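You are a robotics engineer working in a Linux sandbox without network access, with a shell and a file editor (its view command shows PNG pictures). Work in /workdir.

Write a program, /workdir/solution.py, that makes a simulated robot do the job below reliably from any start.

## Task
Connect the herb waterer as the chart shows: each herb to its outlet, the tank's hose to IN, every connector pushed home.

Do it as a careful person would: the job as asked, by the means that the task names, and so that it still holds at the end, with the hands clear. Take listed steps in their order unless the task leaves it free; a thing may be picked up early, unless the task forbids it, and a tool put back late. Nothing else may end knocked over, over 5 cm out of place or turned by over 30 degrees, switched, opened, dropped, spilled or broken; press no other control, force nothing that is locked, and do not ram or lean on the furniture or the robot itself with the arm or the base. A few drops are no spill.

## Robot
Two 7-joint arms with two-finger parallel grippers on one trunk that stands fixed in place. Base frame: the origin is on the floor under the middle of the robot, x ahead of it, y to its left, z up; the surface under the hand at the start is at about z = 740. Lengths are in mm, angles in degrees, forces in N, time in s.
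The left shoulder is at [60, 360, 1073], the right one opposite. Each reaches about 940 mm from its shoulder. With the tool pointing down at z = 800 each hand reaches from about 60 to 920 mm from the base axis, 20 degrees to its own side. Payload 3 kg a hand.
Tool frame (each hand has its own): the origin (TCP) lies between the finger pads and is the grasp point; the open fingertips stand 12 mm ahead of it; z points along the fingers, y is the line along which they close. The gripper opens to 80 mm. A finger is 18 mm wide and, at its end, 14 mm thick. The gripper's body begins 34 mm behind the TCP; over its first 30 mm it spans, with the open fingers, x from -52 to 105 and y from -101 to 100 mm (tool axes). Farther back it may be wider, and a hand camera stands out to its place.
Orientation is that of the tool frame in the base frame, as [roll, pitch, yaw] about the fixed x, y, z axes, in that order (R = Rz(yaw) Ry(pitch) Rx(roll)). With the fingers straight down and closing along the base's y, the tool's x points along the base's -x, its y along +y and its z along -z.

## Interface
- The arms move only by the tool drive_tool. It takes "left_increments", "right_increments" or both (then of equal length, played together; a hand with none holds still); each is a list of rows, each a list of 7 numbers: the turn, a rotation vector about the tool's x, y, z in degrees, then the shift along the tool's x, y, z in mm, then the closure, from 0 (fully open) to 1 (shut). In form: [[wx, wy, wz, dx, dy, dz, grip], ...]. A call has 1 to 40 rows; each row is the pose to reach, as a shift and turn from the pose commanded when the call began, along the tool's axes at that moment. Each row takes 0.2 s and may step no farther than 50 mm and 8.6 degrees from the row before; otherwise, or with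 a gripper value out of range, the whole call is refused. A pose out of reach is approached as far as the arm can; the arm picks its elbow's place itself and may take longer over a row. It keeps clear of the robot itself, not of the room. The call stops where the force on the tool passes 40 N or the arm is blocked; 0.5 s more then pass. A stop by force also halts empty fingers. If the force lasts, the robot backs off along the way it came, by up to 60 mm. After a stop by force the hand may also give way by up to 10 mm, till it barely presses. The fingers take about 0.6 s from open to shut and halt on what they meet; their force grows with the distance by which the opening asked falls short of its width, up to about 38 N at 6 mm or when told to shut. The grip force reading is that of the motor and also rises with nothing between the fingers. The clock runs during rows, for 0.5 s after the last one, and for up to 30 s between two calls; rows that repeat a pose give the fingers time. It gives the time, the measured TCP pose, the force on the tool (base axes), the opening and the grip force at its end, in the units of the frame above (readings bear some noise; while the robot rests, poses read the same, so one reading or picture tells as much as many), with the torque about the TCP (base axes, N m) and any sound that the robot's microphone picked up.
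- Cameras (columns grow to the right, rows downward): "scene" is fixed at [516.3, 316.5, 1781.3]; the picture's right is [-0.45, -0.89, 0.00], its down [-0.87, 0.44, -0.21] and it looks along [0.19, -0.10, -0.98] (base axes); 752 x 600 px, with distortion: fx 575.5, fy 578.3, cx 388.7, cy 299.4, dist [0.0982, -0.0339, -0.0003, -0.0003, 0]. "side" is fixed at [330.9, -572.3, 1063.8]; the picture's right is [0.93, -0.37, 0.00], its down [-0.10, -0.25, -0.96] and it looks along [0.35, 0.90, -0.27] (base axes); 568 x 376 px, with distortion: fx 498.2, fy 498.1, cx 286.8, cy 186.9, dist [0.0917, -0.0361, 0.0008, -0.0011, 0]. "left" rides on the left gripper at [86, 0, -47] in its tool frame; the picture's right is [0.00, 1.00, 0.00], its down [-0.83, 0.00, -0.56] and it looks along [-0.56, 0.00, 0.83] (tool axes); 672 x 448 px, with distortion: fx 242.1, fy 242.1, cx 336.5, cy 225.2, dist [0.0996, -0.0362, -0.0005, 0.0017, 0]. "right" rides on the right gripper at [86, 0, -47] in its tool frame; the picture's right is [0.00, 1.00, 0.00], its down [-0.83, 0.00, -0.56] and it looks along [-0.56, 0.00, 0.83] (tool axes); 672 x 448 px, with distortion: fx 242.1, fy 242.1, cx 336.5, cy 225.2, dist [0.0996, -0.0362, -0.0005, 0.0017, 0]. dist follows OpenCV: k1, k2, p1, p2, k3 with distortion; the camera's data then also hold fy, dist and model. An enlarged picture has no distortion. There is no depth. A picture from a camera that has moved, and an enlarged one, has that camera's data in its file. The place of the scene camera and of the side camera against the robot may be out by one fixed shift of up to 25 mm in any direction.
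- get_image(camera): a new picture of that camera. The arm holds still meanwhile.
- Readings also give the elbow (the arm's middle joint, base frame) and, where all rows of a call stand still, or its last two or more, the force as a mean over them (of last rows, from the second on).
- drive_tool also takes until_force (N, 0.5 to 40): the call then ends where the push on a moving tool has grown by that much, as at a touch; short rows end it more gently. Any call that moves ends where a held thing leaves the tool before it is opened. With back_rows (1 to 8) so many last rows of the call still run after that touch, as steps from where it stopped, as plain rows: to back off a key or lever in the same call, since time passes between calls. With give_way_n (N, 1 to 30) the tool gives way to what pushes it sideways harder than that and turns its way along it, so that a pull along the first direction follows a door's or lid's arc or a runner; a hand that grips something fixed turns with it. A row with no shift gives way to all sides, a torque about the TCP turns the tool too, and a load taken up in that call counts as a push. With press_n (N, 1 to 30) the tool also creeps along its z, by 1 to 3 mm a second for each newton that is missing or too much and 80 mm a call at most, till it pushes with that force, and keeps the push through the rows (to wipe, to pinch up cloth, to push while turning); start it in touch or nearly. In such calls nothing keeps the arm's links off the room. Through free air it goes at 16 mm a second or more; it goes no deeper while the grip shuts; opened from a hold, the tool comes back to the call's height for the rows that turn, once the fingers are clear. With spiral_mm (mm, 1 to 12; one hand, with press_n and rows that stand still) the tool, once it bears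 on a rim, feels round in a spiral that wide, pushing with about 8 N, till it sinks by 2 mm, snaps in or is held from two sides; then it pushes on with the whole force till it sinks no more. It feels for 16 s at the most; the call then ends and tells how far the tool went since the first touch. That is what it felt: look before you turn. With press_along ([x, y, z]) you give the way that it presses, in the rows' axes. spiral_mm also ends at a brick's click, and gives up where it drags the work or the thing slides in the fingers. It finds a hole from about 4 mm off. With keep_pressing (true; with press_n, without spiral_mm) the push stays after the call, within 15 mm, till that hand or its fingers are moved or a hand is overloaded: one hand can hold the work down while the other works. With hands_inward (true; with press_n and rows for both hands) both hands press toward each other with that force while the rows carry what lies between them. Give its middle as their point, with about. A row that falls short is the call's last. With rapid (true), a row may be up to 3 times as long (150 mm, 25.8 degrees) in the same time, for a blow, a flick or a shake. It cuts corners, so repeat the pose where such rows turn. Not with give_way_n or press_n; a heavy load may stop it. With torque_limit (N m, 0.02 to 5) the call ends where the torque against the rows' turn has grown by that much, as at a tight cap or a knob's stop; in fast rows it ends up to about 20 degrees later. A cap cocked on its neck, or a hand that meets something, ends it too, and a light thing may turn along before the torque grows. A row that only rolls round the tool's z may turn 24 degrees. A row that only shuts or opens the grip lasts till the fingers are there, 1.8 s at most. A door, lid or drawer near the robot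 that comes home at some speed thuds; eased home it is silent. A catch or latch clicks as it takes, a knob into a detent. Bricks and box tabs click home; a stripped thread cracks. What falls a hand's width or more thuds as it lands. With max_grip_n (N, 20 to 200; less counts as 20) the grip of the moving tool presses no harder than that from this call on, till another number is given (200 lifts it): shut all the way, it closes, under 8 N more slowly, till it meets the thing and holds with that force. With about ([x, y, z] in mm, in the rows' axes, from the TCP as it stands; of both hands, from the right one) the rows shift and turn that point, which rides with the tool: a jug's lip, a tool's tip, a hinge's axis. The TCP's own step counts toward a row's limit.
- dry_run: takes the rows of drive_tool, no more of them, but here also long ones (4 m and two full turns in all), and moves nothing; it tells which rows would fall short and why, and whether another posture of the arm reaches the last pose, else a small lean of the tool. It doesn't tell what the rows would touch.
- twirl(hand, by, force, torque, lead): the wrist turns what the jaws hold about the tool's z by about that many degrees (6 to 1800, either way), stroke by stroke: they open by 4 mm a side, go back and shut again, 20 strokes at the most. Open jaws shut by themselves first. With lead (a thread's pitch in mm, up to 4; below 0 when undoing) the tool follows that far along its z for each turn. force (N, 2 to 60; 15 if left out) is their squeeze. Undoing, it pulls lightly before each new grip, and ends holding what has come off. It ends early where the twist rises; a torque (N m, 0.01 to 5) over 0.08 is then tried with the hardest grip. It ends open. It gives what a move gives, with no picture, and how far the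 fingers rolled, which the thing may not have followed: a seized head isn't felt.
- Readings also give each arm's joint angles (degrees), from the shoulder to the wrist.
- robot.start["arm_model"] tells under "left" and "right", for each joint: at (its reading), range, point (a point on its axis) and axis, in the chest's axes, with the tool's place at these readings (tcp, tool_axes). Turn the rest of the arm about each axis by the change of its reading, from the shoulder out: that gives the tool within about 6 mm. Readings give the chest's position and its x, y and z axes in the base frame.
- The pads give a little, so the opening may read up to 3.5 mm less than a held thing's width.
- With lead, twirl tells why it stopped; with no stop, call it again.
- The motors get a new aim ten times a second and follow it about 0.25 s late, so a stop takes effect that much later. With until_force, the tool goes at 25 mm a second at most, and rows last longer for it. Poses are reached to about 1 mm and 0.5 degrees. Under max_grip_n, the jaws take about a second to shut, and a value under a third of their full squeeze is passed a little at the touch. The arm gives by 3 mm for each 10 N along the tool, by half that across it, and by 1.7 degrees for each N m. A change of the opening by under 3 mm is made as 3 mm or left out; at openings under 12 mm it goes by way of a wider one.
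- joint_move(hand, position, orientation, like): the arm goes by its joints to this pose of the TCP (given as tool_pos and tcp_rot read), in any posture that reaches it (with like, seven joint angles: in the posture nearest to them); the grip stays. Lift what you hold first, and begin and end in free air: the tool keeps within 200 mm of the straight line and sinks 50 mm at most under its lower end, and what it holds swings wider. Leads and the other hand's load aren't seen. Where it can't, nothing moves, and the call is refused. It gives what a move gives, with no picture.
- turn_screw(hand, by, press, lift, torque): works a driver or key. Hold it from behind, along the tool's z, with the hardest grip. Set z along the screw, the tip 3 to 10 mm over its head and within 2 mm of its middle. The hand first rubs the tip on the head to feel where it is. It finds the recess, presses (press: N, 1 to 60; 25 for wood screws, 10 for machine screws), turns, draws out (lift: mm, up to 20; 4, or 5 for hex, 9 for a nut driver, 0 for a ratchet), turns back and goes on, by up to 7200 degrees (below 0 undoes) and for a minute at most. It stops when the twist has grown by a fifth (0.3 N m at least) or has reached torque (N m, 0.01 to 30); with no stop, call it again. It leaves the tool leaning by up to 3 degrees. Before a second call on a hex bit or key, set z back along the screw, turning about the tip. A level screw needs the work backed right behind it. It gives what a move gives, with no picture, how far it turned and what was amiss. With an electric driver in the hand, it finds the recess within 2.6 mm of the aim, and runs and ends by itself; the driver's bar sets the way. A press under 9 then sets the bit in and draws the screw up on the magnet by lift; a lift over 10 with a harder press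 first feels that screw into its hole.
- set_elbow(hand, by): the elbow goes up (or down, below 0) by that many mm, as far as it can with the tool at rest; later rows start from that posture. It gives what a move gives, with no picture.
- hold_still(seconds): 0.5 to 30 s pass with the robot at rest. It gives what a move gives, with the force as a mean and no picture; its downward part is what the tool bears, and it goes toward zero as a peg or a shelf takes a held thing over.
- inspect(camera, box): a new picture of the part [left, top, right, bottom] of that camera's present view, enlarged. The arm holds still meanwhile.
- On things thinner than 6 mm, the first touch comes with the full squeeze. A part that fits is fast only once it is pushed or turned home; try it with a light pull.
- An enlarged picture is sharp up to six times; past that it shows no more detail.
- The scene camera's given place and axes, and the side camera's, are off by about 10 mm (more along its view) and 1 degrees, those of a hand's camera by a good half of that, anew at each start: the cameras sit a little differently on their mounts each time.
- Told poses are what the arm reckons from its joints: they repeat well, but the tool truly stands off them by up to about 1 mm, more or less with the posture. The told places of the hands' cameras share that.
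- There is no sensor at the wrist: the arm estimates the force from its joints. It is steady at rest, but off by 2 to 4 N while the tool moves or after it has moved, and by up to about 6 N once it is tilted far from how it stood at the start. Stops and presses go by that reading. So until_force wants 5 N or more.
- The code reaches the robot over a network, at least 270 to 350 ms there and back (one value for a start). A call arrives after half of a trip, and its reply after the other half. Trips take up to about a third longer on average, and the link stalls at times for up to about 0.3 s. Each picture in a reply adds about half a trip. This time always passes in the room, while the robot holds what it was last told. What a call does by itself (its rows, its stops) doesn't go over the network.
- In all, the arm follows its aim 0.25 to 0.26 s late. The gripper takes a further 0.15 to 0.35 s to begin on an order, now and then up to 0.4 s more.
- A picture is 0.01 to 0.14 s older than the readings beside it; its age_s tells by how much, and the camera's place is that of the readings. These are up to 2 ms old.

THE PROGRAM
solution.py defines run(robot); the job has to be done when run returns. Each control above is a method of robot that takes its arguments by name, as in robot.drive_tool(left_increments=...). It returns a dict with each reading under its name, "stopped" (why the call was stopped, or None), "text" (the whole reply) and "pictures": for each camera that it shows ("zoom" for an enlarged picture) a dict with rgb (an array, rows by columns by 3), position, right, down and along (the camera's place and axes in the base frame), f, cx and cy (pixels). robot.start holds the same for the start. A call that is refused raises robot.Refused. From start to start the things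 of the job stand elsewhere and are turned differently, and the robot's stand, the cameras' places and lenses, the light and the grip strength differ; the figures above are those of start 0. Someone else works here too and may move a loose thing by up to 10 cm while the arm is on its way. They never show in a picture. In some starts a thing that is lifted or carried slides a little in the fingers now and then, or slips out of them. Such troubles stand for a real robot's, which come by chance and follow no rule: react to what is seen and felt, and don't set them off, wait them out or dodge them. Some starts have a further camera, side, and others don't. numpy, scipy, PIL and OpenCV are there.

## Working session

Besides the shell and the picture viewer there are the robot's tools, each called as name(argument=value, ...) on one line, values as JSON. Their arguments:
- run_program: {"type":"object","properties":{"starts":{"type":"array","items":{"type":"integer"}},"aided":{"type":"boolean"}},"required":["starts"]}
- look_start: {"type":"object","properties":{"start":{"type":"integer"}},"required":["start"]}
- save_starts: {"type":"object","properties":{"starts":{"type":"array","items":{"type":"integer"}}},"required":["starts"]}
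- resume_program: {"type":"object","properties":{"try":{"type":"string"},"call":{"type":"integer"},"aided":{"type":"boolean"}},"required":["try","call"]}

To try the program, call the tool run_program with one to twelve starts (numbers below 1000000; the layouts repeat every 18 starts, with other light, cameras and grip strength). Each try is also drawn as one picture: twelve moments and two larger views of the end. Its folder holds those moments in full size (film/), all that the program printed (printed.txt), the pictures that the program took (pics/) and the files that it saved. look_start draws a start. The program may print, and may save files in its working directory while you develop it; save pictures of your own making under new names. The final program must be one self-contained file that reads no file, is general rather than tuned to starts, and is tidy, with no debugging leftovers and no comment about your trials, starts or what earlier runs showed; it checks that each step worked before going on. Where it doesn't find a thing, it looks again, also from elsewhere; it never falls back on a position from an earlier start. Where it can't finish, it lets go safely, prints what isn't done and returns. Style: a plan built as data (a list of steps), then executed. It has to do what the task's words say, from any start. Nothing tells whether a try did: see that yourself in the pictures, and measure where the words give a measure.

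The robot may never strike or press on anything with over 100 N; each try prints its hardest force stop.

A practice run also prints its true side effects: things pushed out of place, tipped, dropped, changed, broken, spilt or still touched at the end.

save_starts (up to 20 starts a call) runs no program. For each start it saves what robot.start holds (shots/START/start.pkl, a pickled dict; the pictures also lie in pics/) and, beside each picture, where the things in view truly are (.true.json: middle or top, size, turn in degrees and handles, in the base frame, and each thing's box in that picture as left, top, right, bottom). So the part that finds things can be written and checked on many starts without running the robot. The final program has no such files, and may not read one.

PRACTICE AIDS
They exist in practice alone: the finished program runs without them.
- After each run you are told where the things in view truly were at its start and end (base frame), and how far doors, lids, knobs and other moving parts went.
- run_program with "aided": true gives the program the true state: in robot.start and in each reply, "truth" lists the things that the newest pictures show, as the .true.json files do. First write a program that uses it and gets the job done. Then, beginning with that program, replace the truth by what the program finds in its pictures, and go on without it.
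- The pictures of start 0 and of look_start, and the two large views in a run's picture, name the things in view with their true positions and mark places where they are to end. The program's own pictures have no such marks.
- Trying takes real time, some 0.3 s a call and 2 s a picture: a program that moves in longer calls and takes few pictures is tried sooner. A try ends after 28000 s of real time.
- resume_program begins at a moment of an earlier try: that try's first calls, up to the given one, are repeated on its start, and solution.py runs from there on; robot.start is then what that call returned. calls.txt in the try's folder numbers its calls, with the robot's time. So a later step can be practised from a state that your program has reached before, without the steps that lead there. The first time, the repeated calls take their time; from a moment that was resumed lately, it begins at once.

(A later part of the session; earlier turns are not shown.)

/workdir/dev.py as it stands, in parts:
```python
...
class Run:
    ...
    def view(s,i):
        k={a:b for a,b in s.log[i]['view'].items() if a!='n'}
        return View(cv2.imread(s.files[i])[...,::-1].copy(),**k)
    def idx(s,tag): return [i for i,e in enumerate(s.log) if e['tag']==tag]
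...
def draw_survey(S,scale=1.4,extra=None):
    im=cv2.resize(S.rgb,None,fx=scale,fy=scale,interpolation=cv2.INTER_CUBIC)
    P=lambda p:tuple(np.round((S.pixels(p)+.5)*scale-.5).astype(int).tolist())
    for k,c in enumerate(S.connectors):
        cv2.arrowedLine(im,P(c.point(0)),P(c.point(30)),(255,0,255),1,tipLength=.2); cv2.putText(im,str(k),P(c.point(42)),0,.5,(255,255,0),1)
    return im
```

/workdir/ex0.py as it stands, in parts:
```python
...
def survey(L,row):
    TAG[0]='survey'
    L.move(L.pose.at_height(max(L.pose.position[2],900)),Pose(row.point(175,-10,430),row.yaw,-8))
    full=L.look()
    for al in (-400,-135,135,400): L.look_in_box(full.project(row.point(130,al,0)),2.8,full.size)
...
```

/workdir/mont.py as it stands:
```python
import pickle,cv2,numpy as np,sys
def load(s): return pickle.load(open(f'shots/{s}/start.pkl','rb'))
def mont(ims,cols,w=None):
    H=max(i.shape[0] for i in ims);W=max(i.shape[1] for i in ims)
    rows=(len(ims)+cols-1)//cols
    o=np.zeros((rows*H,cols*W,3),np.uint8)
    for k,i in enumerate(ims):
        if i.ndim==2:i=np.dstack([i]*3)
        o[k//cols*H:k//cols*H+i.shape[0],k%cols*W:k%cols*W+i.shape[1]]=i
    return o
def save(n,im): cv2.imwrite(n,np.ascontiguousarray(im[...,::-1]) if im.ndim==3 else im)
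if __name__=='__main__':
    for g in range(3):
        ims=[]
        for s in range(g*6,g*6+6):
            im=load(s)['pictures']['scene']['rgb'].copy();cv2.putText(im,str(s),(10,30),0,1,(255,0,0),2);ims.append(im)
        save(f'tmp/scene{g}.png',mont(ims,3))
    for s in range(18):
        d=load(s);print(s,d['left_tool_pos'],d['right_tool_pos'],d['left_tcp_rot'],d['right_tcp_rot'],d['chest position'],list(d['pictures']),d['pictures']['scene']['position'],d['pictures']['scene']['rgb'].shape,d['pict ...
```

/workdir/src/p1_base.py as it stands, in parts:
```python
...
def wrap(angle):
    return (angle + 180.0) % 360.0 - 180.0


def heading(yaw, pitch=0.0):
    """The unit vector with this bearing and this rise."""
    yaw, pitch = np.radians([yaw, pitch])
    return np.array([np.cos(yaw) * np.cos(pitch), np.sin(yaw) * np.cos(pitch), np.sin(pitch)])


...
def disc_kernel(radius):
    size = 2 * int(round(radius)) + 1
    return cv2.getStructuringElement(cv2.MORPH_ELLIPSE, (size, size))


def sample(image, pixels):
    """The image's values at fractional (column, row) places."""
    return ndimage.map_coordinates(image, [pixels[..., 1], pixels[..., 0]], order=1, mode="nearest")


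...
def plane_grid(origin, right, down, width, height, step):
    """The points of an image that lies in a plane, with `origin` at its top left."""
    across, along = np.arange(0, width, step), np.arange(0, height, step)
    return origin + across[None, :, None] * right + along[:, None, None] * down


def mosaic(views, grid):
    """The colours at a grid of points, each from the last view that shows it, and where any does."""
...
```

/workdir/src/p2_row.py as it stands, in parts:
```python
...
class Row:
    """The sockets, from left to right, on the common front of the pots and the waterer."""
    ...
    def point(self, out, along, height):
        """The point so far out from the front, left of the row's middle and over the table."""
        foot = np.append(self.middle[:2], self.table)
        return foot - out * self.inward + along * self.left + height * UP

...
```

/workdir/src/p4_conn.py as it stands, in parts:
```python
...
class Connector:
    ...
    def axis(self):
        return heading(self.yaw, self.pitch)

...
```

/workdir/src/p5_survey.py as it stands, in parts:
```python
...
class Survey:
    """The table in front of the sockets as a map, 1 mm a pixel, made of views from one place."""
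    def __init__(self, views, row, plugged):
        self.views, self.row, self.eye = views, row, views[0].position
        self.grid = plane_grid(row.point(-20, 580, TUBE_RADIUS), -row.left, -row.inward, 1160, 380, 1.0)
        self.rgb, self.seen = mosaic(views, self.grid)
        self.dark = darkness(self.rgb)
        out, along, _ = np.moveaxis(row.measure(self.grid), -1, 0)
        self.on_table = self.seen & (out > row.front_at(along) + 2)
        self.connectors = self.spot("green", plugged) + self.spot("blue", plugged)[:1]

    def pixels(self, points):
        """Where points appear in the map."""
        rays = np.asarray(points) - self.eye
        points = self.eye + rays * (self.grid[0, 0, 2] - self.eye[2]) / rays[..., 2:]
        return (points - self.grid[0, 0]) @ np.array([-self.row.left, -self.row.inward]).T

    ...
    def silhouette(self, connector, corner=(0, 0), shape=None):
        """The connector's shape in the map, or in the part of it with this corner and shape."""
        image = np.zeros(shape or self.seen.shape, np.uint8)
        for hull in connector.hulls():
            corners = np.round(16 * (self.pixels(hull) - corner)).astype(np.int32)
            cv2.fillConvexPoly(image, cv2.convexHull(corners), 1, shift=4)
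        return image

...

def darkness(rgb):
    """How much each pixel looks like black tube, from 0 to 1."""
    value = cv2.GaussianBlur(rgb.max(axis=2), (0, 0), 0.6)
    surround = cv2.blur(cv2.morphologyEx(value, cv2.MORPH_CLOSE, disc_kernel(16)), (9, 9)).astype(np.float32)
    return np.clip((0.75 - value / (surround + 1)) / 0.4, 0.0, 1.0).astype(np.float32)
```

View /workdir/tmp/a.png

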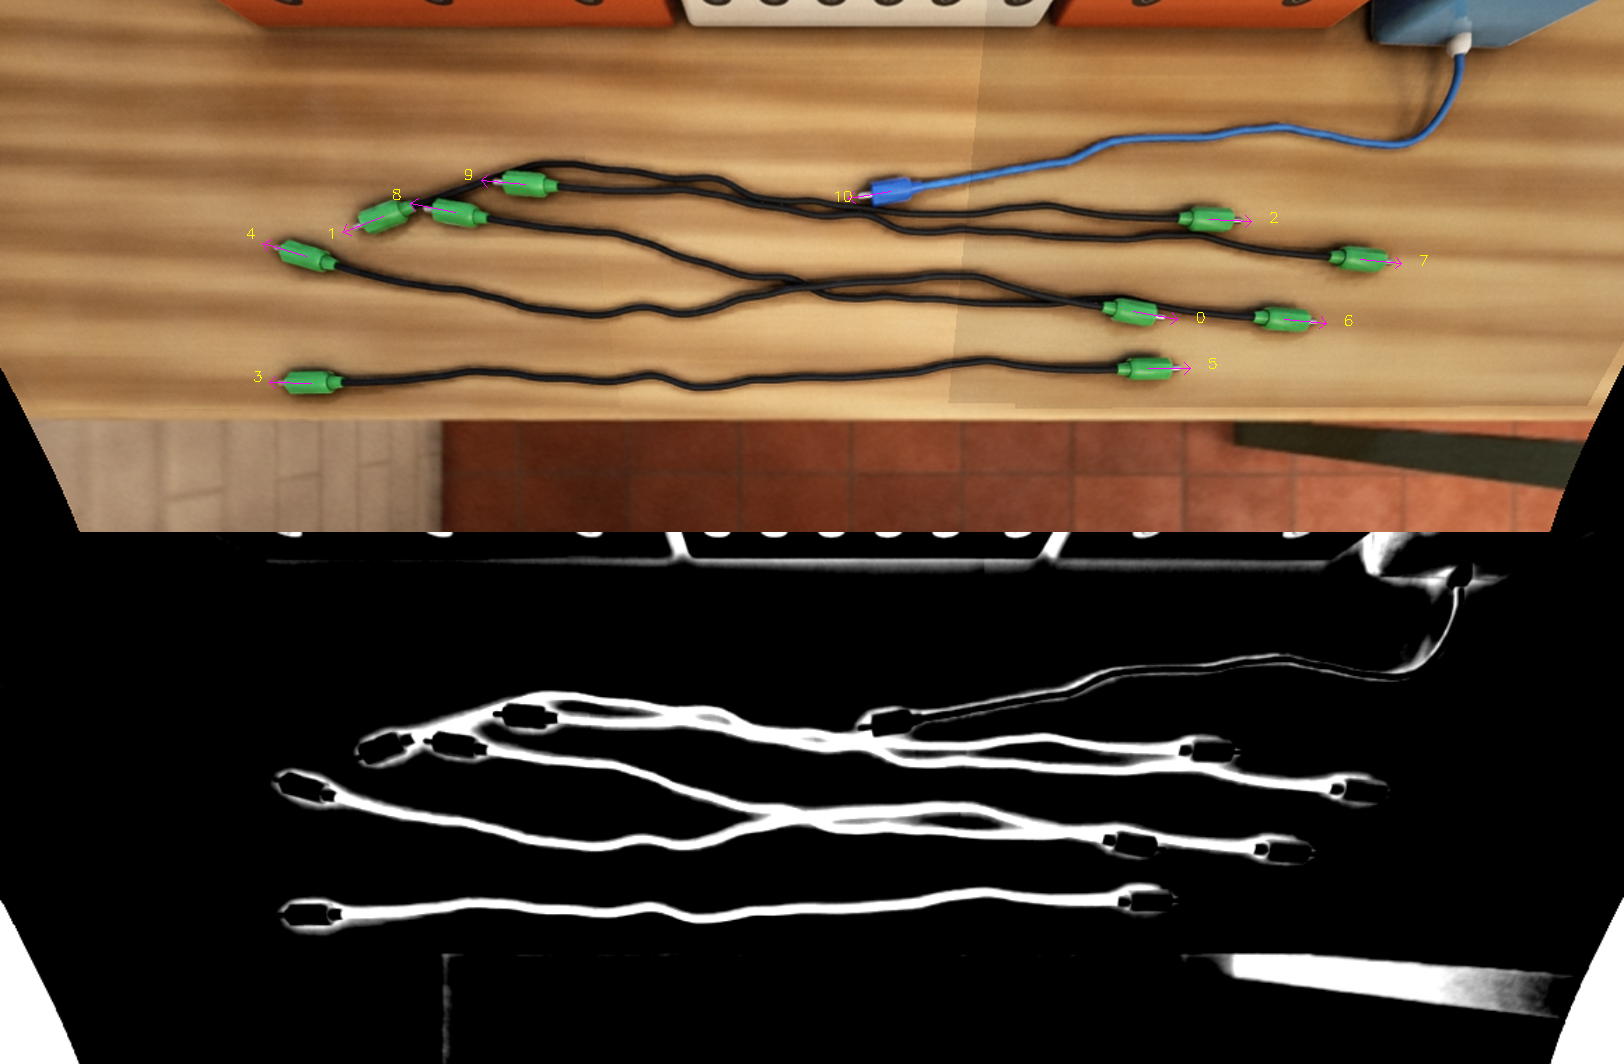

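```bash
cd /workdir; cat > t1.py <<'EOF'
exec(open('/workdir/dev.py').read())
ims=[]
for name in ('008_start0','007_start12'):
    r=Run(name); row=Row(r.notes['sockets']); I=r.idx('survey'); print(len(I))
    g=plane_grid(row.point(-20, 580, 3), -row.left, -row.inward, 1160, 380, 1.0)
    rgb,seen=mosaic([r.view(i) for i in I[-5:]],g)
    value=cv2.GaussianBlur(rgb.max(axis=2),(0,0),.6)
    sur=cv2.blur(cv2.morphologyEx(value, cv2.MORPH_CLOSE, disc_kernel(16)), (9, 9)).astype(np.float32)
    ratio=value/(sur+1)
    print(np.histogram(ratio[50:280,100:1000],np.arange(0,.9,.05))[0])
    c=rgb[90:260,330:730]
    ims+=[cv2.resize(c,None,fx=2,fy=2,interpolation=cv2.INTER_CUBIC),cv2.resize((np.clip((.5-ratio)/.25,0,1)*255).astype(np.uint8)[90:260,330:730],None,fx=2,fy=2)]
save('tmp/a.png',mont(ims,2))
EOF
python t1.py
```

```text
10
[   40   359  1638  4654  4316  2353  1637  1650  1881  1971  2270  2531  3102  3412  4022  4845 10174]
5
[   21   576  3165  5049  3911  1757  1474  1407  1699  1719  2349  2687  3310  3871  4918  7495 15629]
```

View /workdir/tmp/a.png

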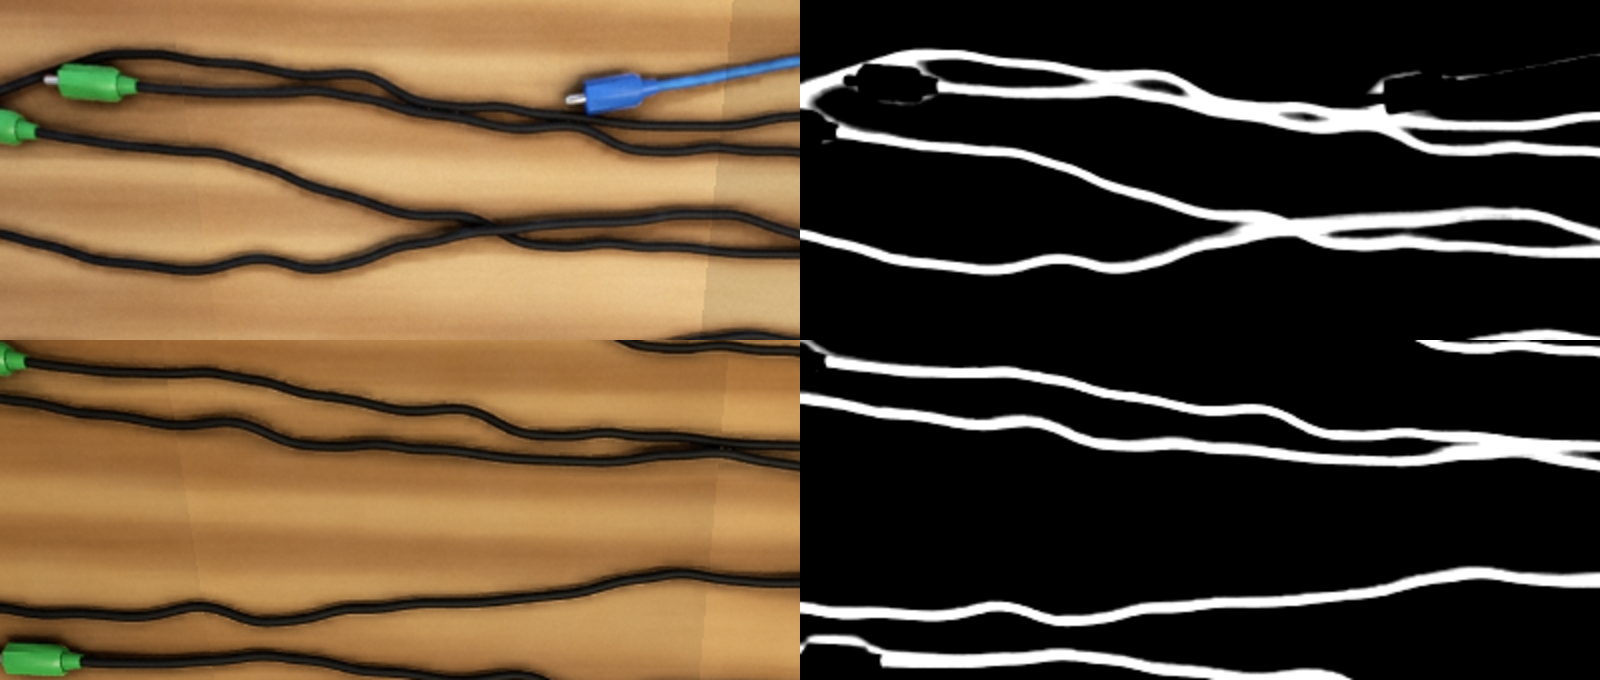

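```bash
cd /workdir; cat > t1.py <<'EOF'
exec(open('/workdir/dev.py').read())
ims=[]
for name in ('008_start0','007_start12'):
    r=Run(name); row=Row(r.notes['sockets']); I=r.idx('survey'); print(len(I))
    g=plane_grid(row.point(-20, 580, 3), -row.left, -row.inward, 1160, 380, 1.0)
    rgb,seen=mosaic([r.view(i) for i in I[-5:]],g)
    f=cv2.GaussianBlur(rgb.astype(np.float32),(0,0),.7)
    value=cv2.GaussianBlur(rgb.max(axis=2),(0,0),.6)
    sur=cv2.blur(cv2.morphologyEx(value, cv2.MORPH_CLOSE, disc_kernel(16)), (9, 9)).astype(np.float32)
    ratio=value/(sur+1)
    core=ratio<.25; core[:50]=0; core[280:]=0; core[:,:100]=0; core[:,1000:]=0
    print(np.median(f[core],axis=0))
    w=(f[...,0]-f[...,2])/(f[...,0]+f[...,2]+10)
    sl=np.s_[110:210,450:716]
    up=lambda a:cv2.resize(a[sl],None,fx=3,fy=3,interpolation=cv2.INTER_CUBIC)
    ims+=[up(np.clip(rgb*3.,0,255).astype(np.uint8)),up(np.clip(220-w*600,0,255).astype(np.uint8))]
save('tmp/a.png',mont(ims,2))
EOF
python t1.py
```

```text
10
[36.7 31.7 27.9]
5
[30.9 24.4 16.1]
```

View /workdir/tmp/a.png

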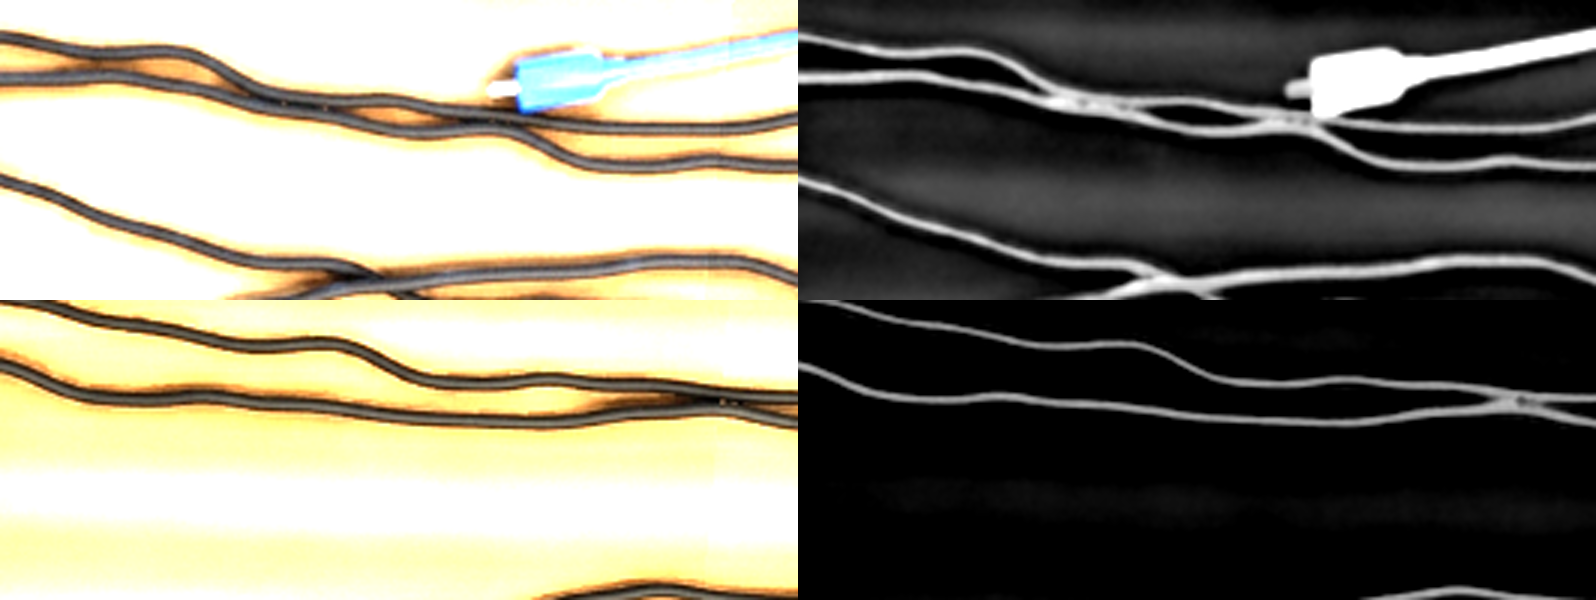

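```bash
cd /workdir; python - <<'EOF'
s=open('/workdir/src/p5_survey.py').read()
a=s.index('def darkness(')
s=s[:a]+'''def tube_maps(rgb):
    """How much each pixel looks like black tube, and like the sheen along its middle, from 0 to 1."""
    smooth = cv2.GaussianBlur(rgb, (0, 0), 0.7)
    value = smooth.max(axis=2)
    surround = cv2.blur(cv2.morphologyEx(value, cv2.MORPH_CLOSE, disc_kernel(16)), (9, 9)).astype(np.float32)
    dark = np.clip((0.5 - value / (surround + 1)) / 0.22, 0.0, 1.0).astype(np.float32)
    inside = cv2.GaussianBlur(dark, (0, 0), 1.3)
    ridge = cv2.morphologyEx(smooth[..., 2], cv2.MORPH_TOPHAT, disc_kernel(2)) / (0.03 * surround + 1)
    return dark, inside * (0.7 + 0.3 * np.minimum(ridge, 1.0))
'''
s=s.replace("self.dark = darkness(self.rgb)","self.dark, self.middles = tube_maps(self.rgb)")
open('/workdir/src/p5_survey.py','w').write(s)
EOF
cat > src/p5_trace.py <<'EOF'


# ------------------------------------------------------------------- tubes

TUBE_LENGTH = 555.0
STRIDE = 5.0
TURNS = np.radians([0, -3, 3, -7, 7, -12, 12, -19, 19, -28, 28])
NO_PATH = 60.0


def follow_tube(survey, start, goals, likeness):
    """For each goal the cost and the points of the likeliest tube from the start's boot to the goal's.
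    A beam search: it pays for leaving the black, for bending and for missing the tube's known length."""
    raised = start.position[2] - survey.row.table - TUBE_RADIUS
    falling_for = 20.0 + 2.8 * raised
    places = start.point(TAIL)[None, :2] + np.outer([0, -1.5, 1.5], heading(start.yaw + 90)[:2])
    ways, costs = np.full(3, np.radians(start.yaw + 180)), np.zeros(3)
    history, best = [], [(NO_PATH, None)] * len(goals)
    height = raised
    for count in range(1, int((TUBE_LENGTH + 45) / STRIDE)):
        lower = raised * (0.5 + 0.5 * np.cos(np.pi * min(count * STRIDE / falling_for, 1.0)))
        stride, height = np.sqrt(STRIDE ** 2 - (height - lower) ** 2), lower
        parents = np.repeat(np.arange(len(ways)), len(TURNS))
        turns = np.tile(TURNS, len(ways))
        ways = ways[parents] + turns
        steps = stride * np.column_stack([np.cos(ways), np.sin(ways)])
        points = np.column_stack([places[parents] + steps, np.full(len(ways), survey.row.table + TUBE_RADIUS + height)])
        halfway = points - np.column_stack([steps / 2, np.zeros(len(ways))])
        black = sample(likeness, survey.pixels(np.stack([halfway, points]))).mean(axis=0)
        costs = costs[parents] + 2.5 * (1 - black) + 5.0 * turns ** 2
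        order = np.argsort(costs)
        cells = np.round(np.column_stack([points[order, :2] / 1.5, ways[order] / 0.1])).astype(np.int64)
        kept = order[np.sort(np.unique(cells @ [1 << 32, 1 << 16, 1], return_index=True)[1])[:1500]]
        kept = kept[costs[kept] < costs[kept[0]] + 25]
        places, ways, costs = points[kept, :2], ways[kept], costs[kept]
        history.append((points[kept], parents[kept]))
        if count * STRIDE < TUBE_LENGTH - 50:
            continue
        for index, goal in enumerate(goals):
            gaps = goal.point(TAIL)[:2] - places
            ahead, beside = gaps @ goal.axis[:2], gaps @ heading(goal.yaw + 90)[:2]
            totals = (costs + (beside / 3) ** 2 + (np.maximum(np.abs(ahead) - 4, 0) / 2) ** 2
                      + (wrap(np.degrees(ways) - goal.yaw) / 20) ** 2
                      + ((count * STRIDE + ahead - TUBE_LENGTH) / (5.0 + 0.2 * raised)) ** 2)
            if totals.min() < best[index][0] or best[index][1] is None and totals.min() < 2 * NO_PATH:
                best[index] = (totals.min(), path_to(totals.argmin(), history))
    return best


def path_to(state, history):
    path = []
    for points, parents in reversed(history):
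        path.append(points[state])
        state = parents[state]
    return np.array(path[::-1])
EOF
cat > t1.py <<'EOF'
exec(open('/workdir/dev.py').read())
ims=[]
for name in ('008_start0','007_start12'):
    r=Run(name); row=Row(r.notes['sockets']); I=r.idx('survey')
    S=Survey([r.view(i) for i in I[-5:]],row,[])
    G=[c for c in S.connectors if c.colour=='green']
    lk=S.middles.copy()
    for c in S.connectors: m=cv2.dilate(S.silhouette(c),disc_kernel(2))>0; lk[m]=np.maximum(lk[m],0.6)
    t=time.time(); res=[follow_tube(S,g,G,lk) for g in G]; print(time.time()-t)
    C=np.array([[c for c,p in b] for b in res]); print(C)
    im=draw_survey(S)
    for i,b in enumerate(res):
        j=C[i].argmin(); p=b[j][1]
        if p is not None and i<j:
            cv2.polylines(im,[np.round((S.pixels(p)+.5)*1.4-.5).astype(np.int32)],False,[(255,0,0),(0,255,0),(0,255,255),(255,255,255),(255,0,255),(255,255,0),(100,100,255),(255,128,0),(0,128,255),(200,200,200)][i],1)
            print(i,j,len(p)*5,(G[j].point(TAIL)-p[-1])@G[j].axis)
    ims.append(im[:430])
save('tmp/a.png',mont(ims,1))
EOF
python t1.py
```

```text
10.019340515136719
[[ 60.   60.   43.1  60.   60.   60.   60.   60.   60.   60. ]
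 [103.8  60.   60.   60.   48.   60.   60.   60.   60.   60. ]
 [ 43.8  60.   60.   60.   60.   60.   60.   60.   60.   60. ]
 [ 60.   60.   60.   60.   60.   66.2  60.   60.   60.   60. ]
 [ 60.   47.7  60.   60.   60.   60.   60.   60.   60.   60. ]
 [ 60.   60.   60.   66.2  60.   60.   60.   60.   60.   60. ]
 [ 60.   60.  106.2  60.   60.   60.   60.   43.4  60.   60. ]
 [ 60.   60.   60.   60.   60.   60.   43.4  60.   60.   60. ]
 [ 60.   60.   60.   60.   60.   60.   60.   60.   60.   32. ]
 [ 60.   60.   60.   60.   60.   60.   60.   60.   32.   60. ]]
0 2 550 0.9987773157076122
1 4 550 4.659657124612261
6 7 550 4.29805021343458
8 9 550 3.52953225723367
9.80479884147644
[[60.  60.  60.  60.  60.  31.3 60.  60.  60.  60. ]
 [60.  60.  60.  60.  60.  60.  60.  60.  60.  65. ]
 [60.  60.  60.  63.  60.  60.  60.  60.  60.  60. ]
 [60.  60.  63.7 60.  60.  60.  60.  60.  60.  60. ]
 [60.  60.  60.  60.  60.  60.  60.  25.1 60.  60. ]
 [30.8 60.  60.  60.  60.  60.  60.  60.  60.  60. ]
 [60.  60.  60.  60.  60.  60.  60.  60.  30.6 60. ]
 [60.  60.  60.  60.  25.6 60.  60.  60.  60.  60. ]
 [60.  60.  60.  60.  60.  60.  30.7 60.  60.  60. ]
 [60.  64.7 60.  60.  60.  60.  60.  60.  60.  60. ]]
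0 5 550 4.078716271879364
4 7 550 3.5369557741307442
6 8 550 3.5295096692975316
```

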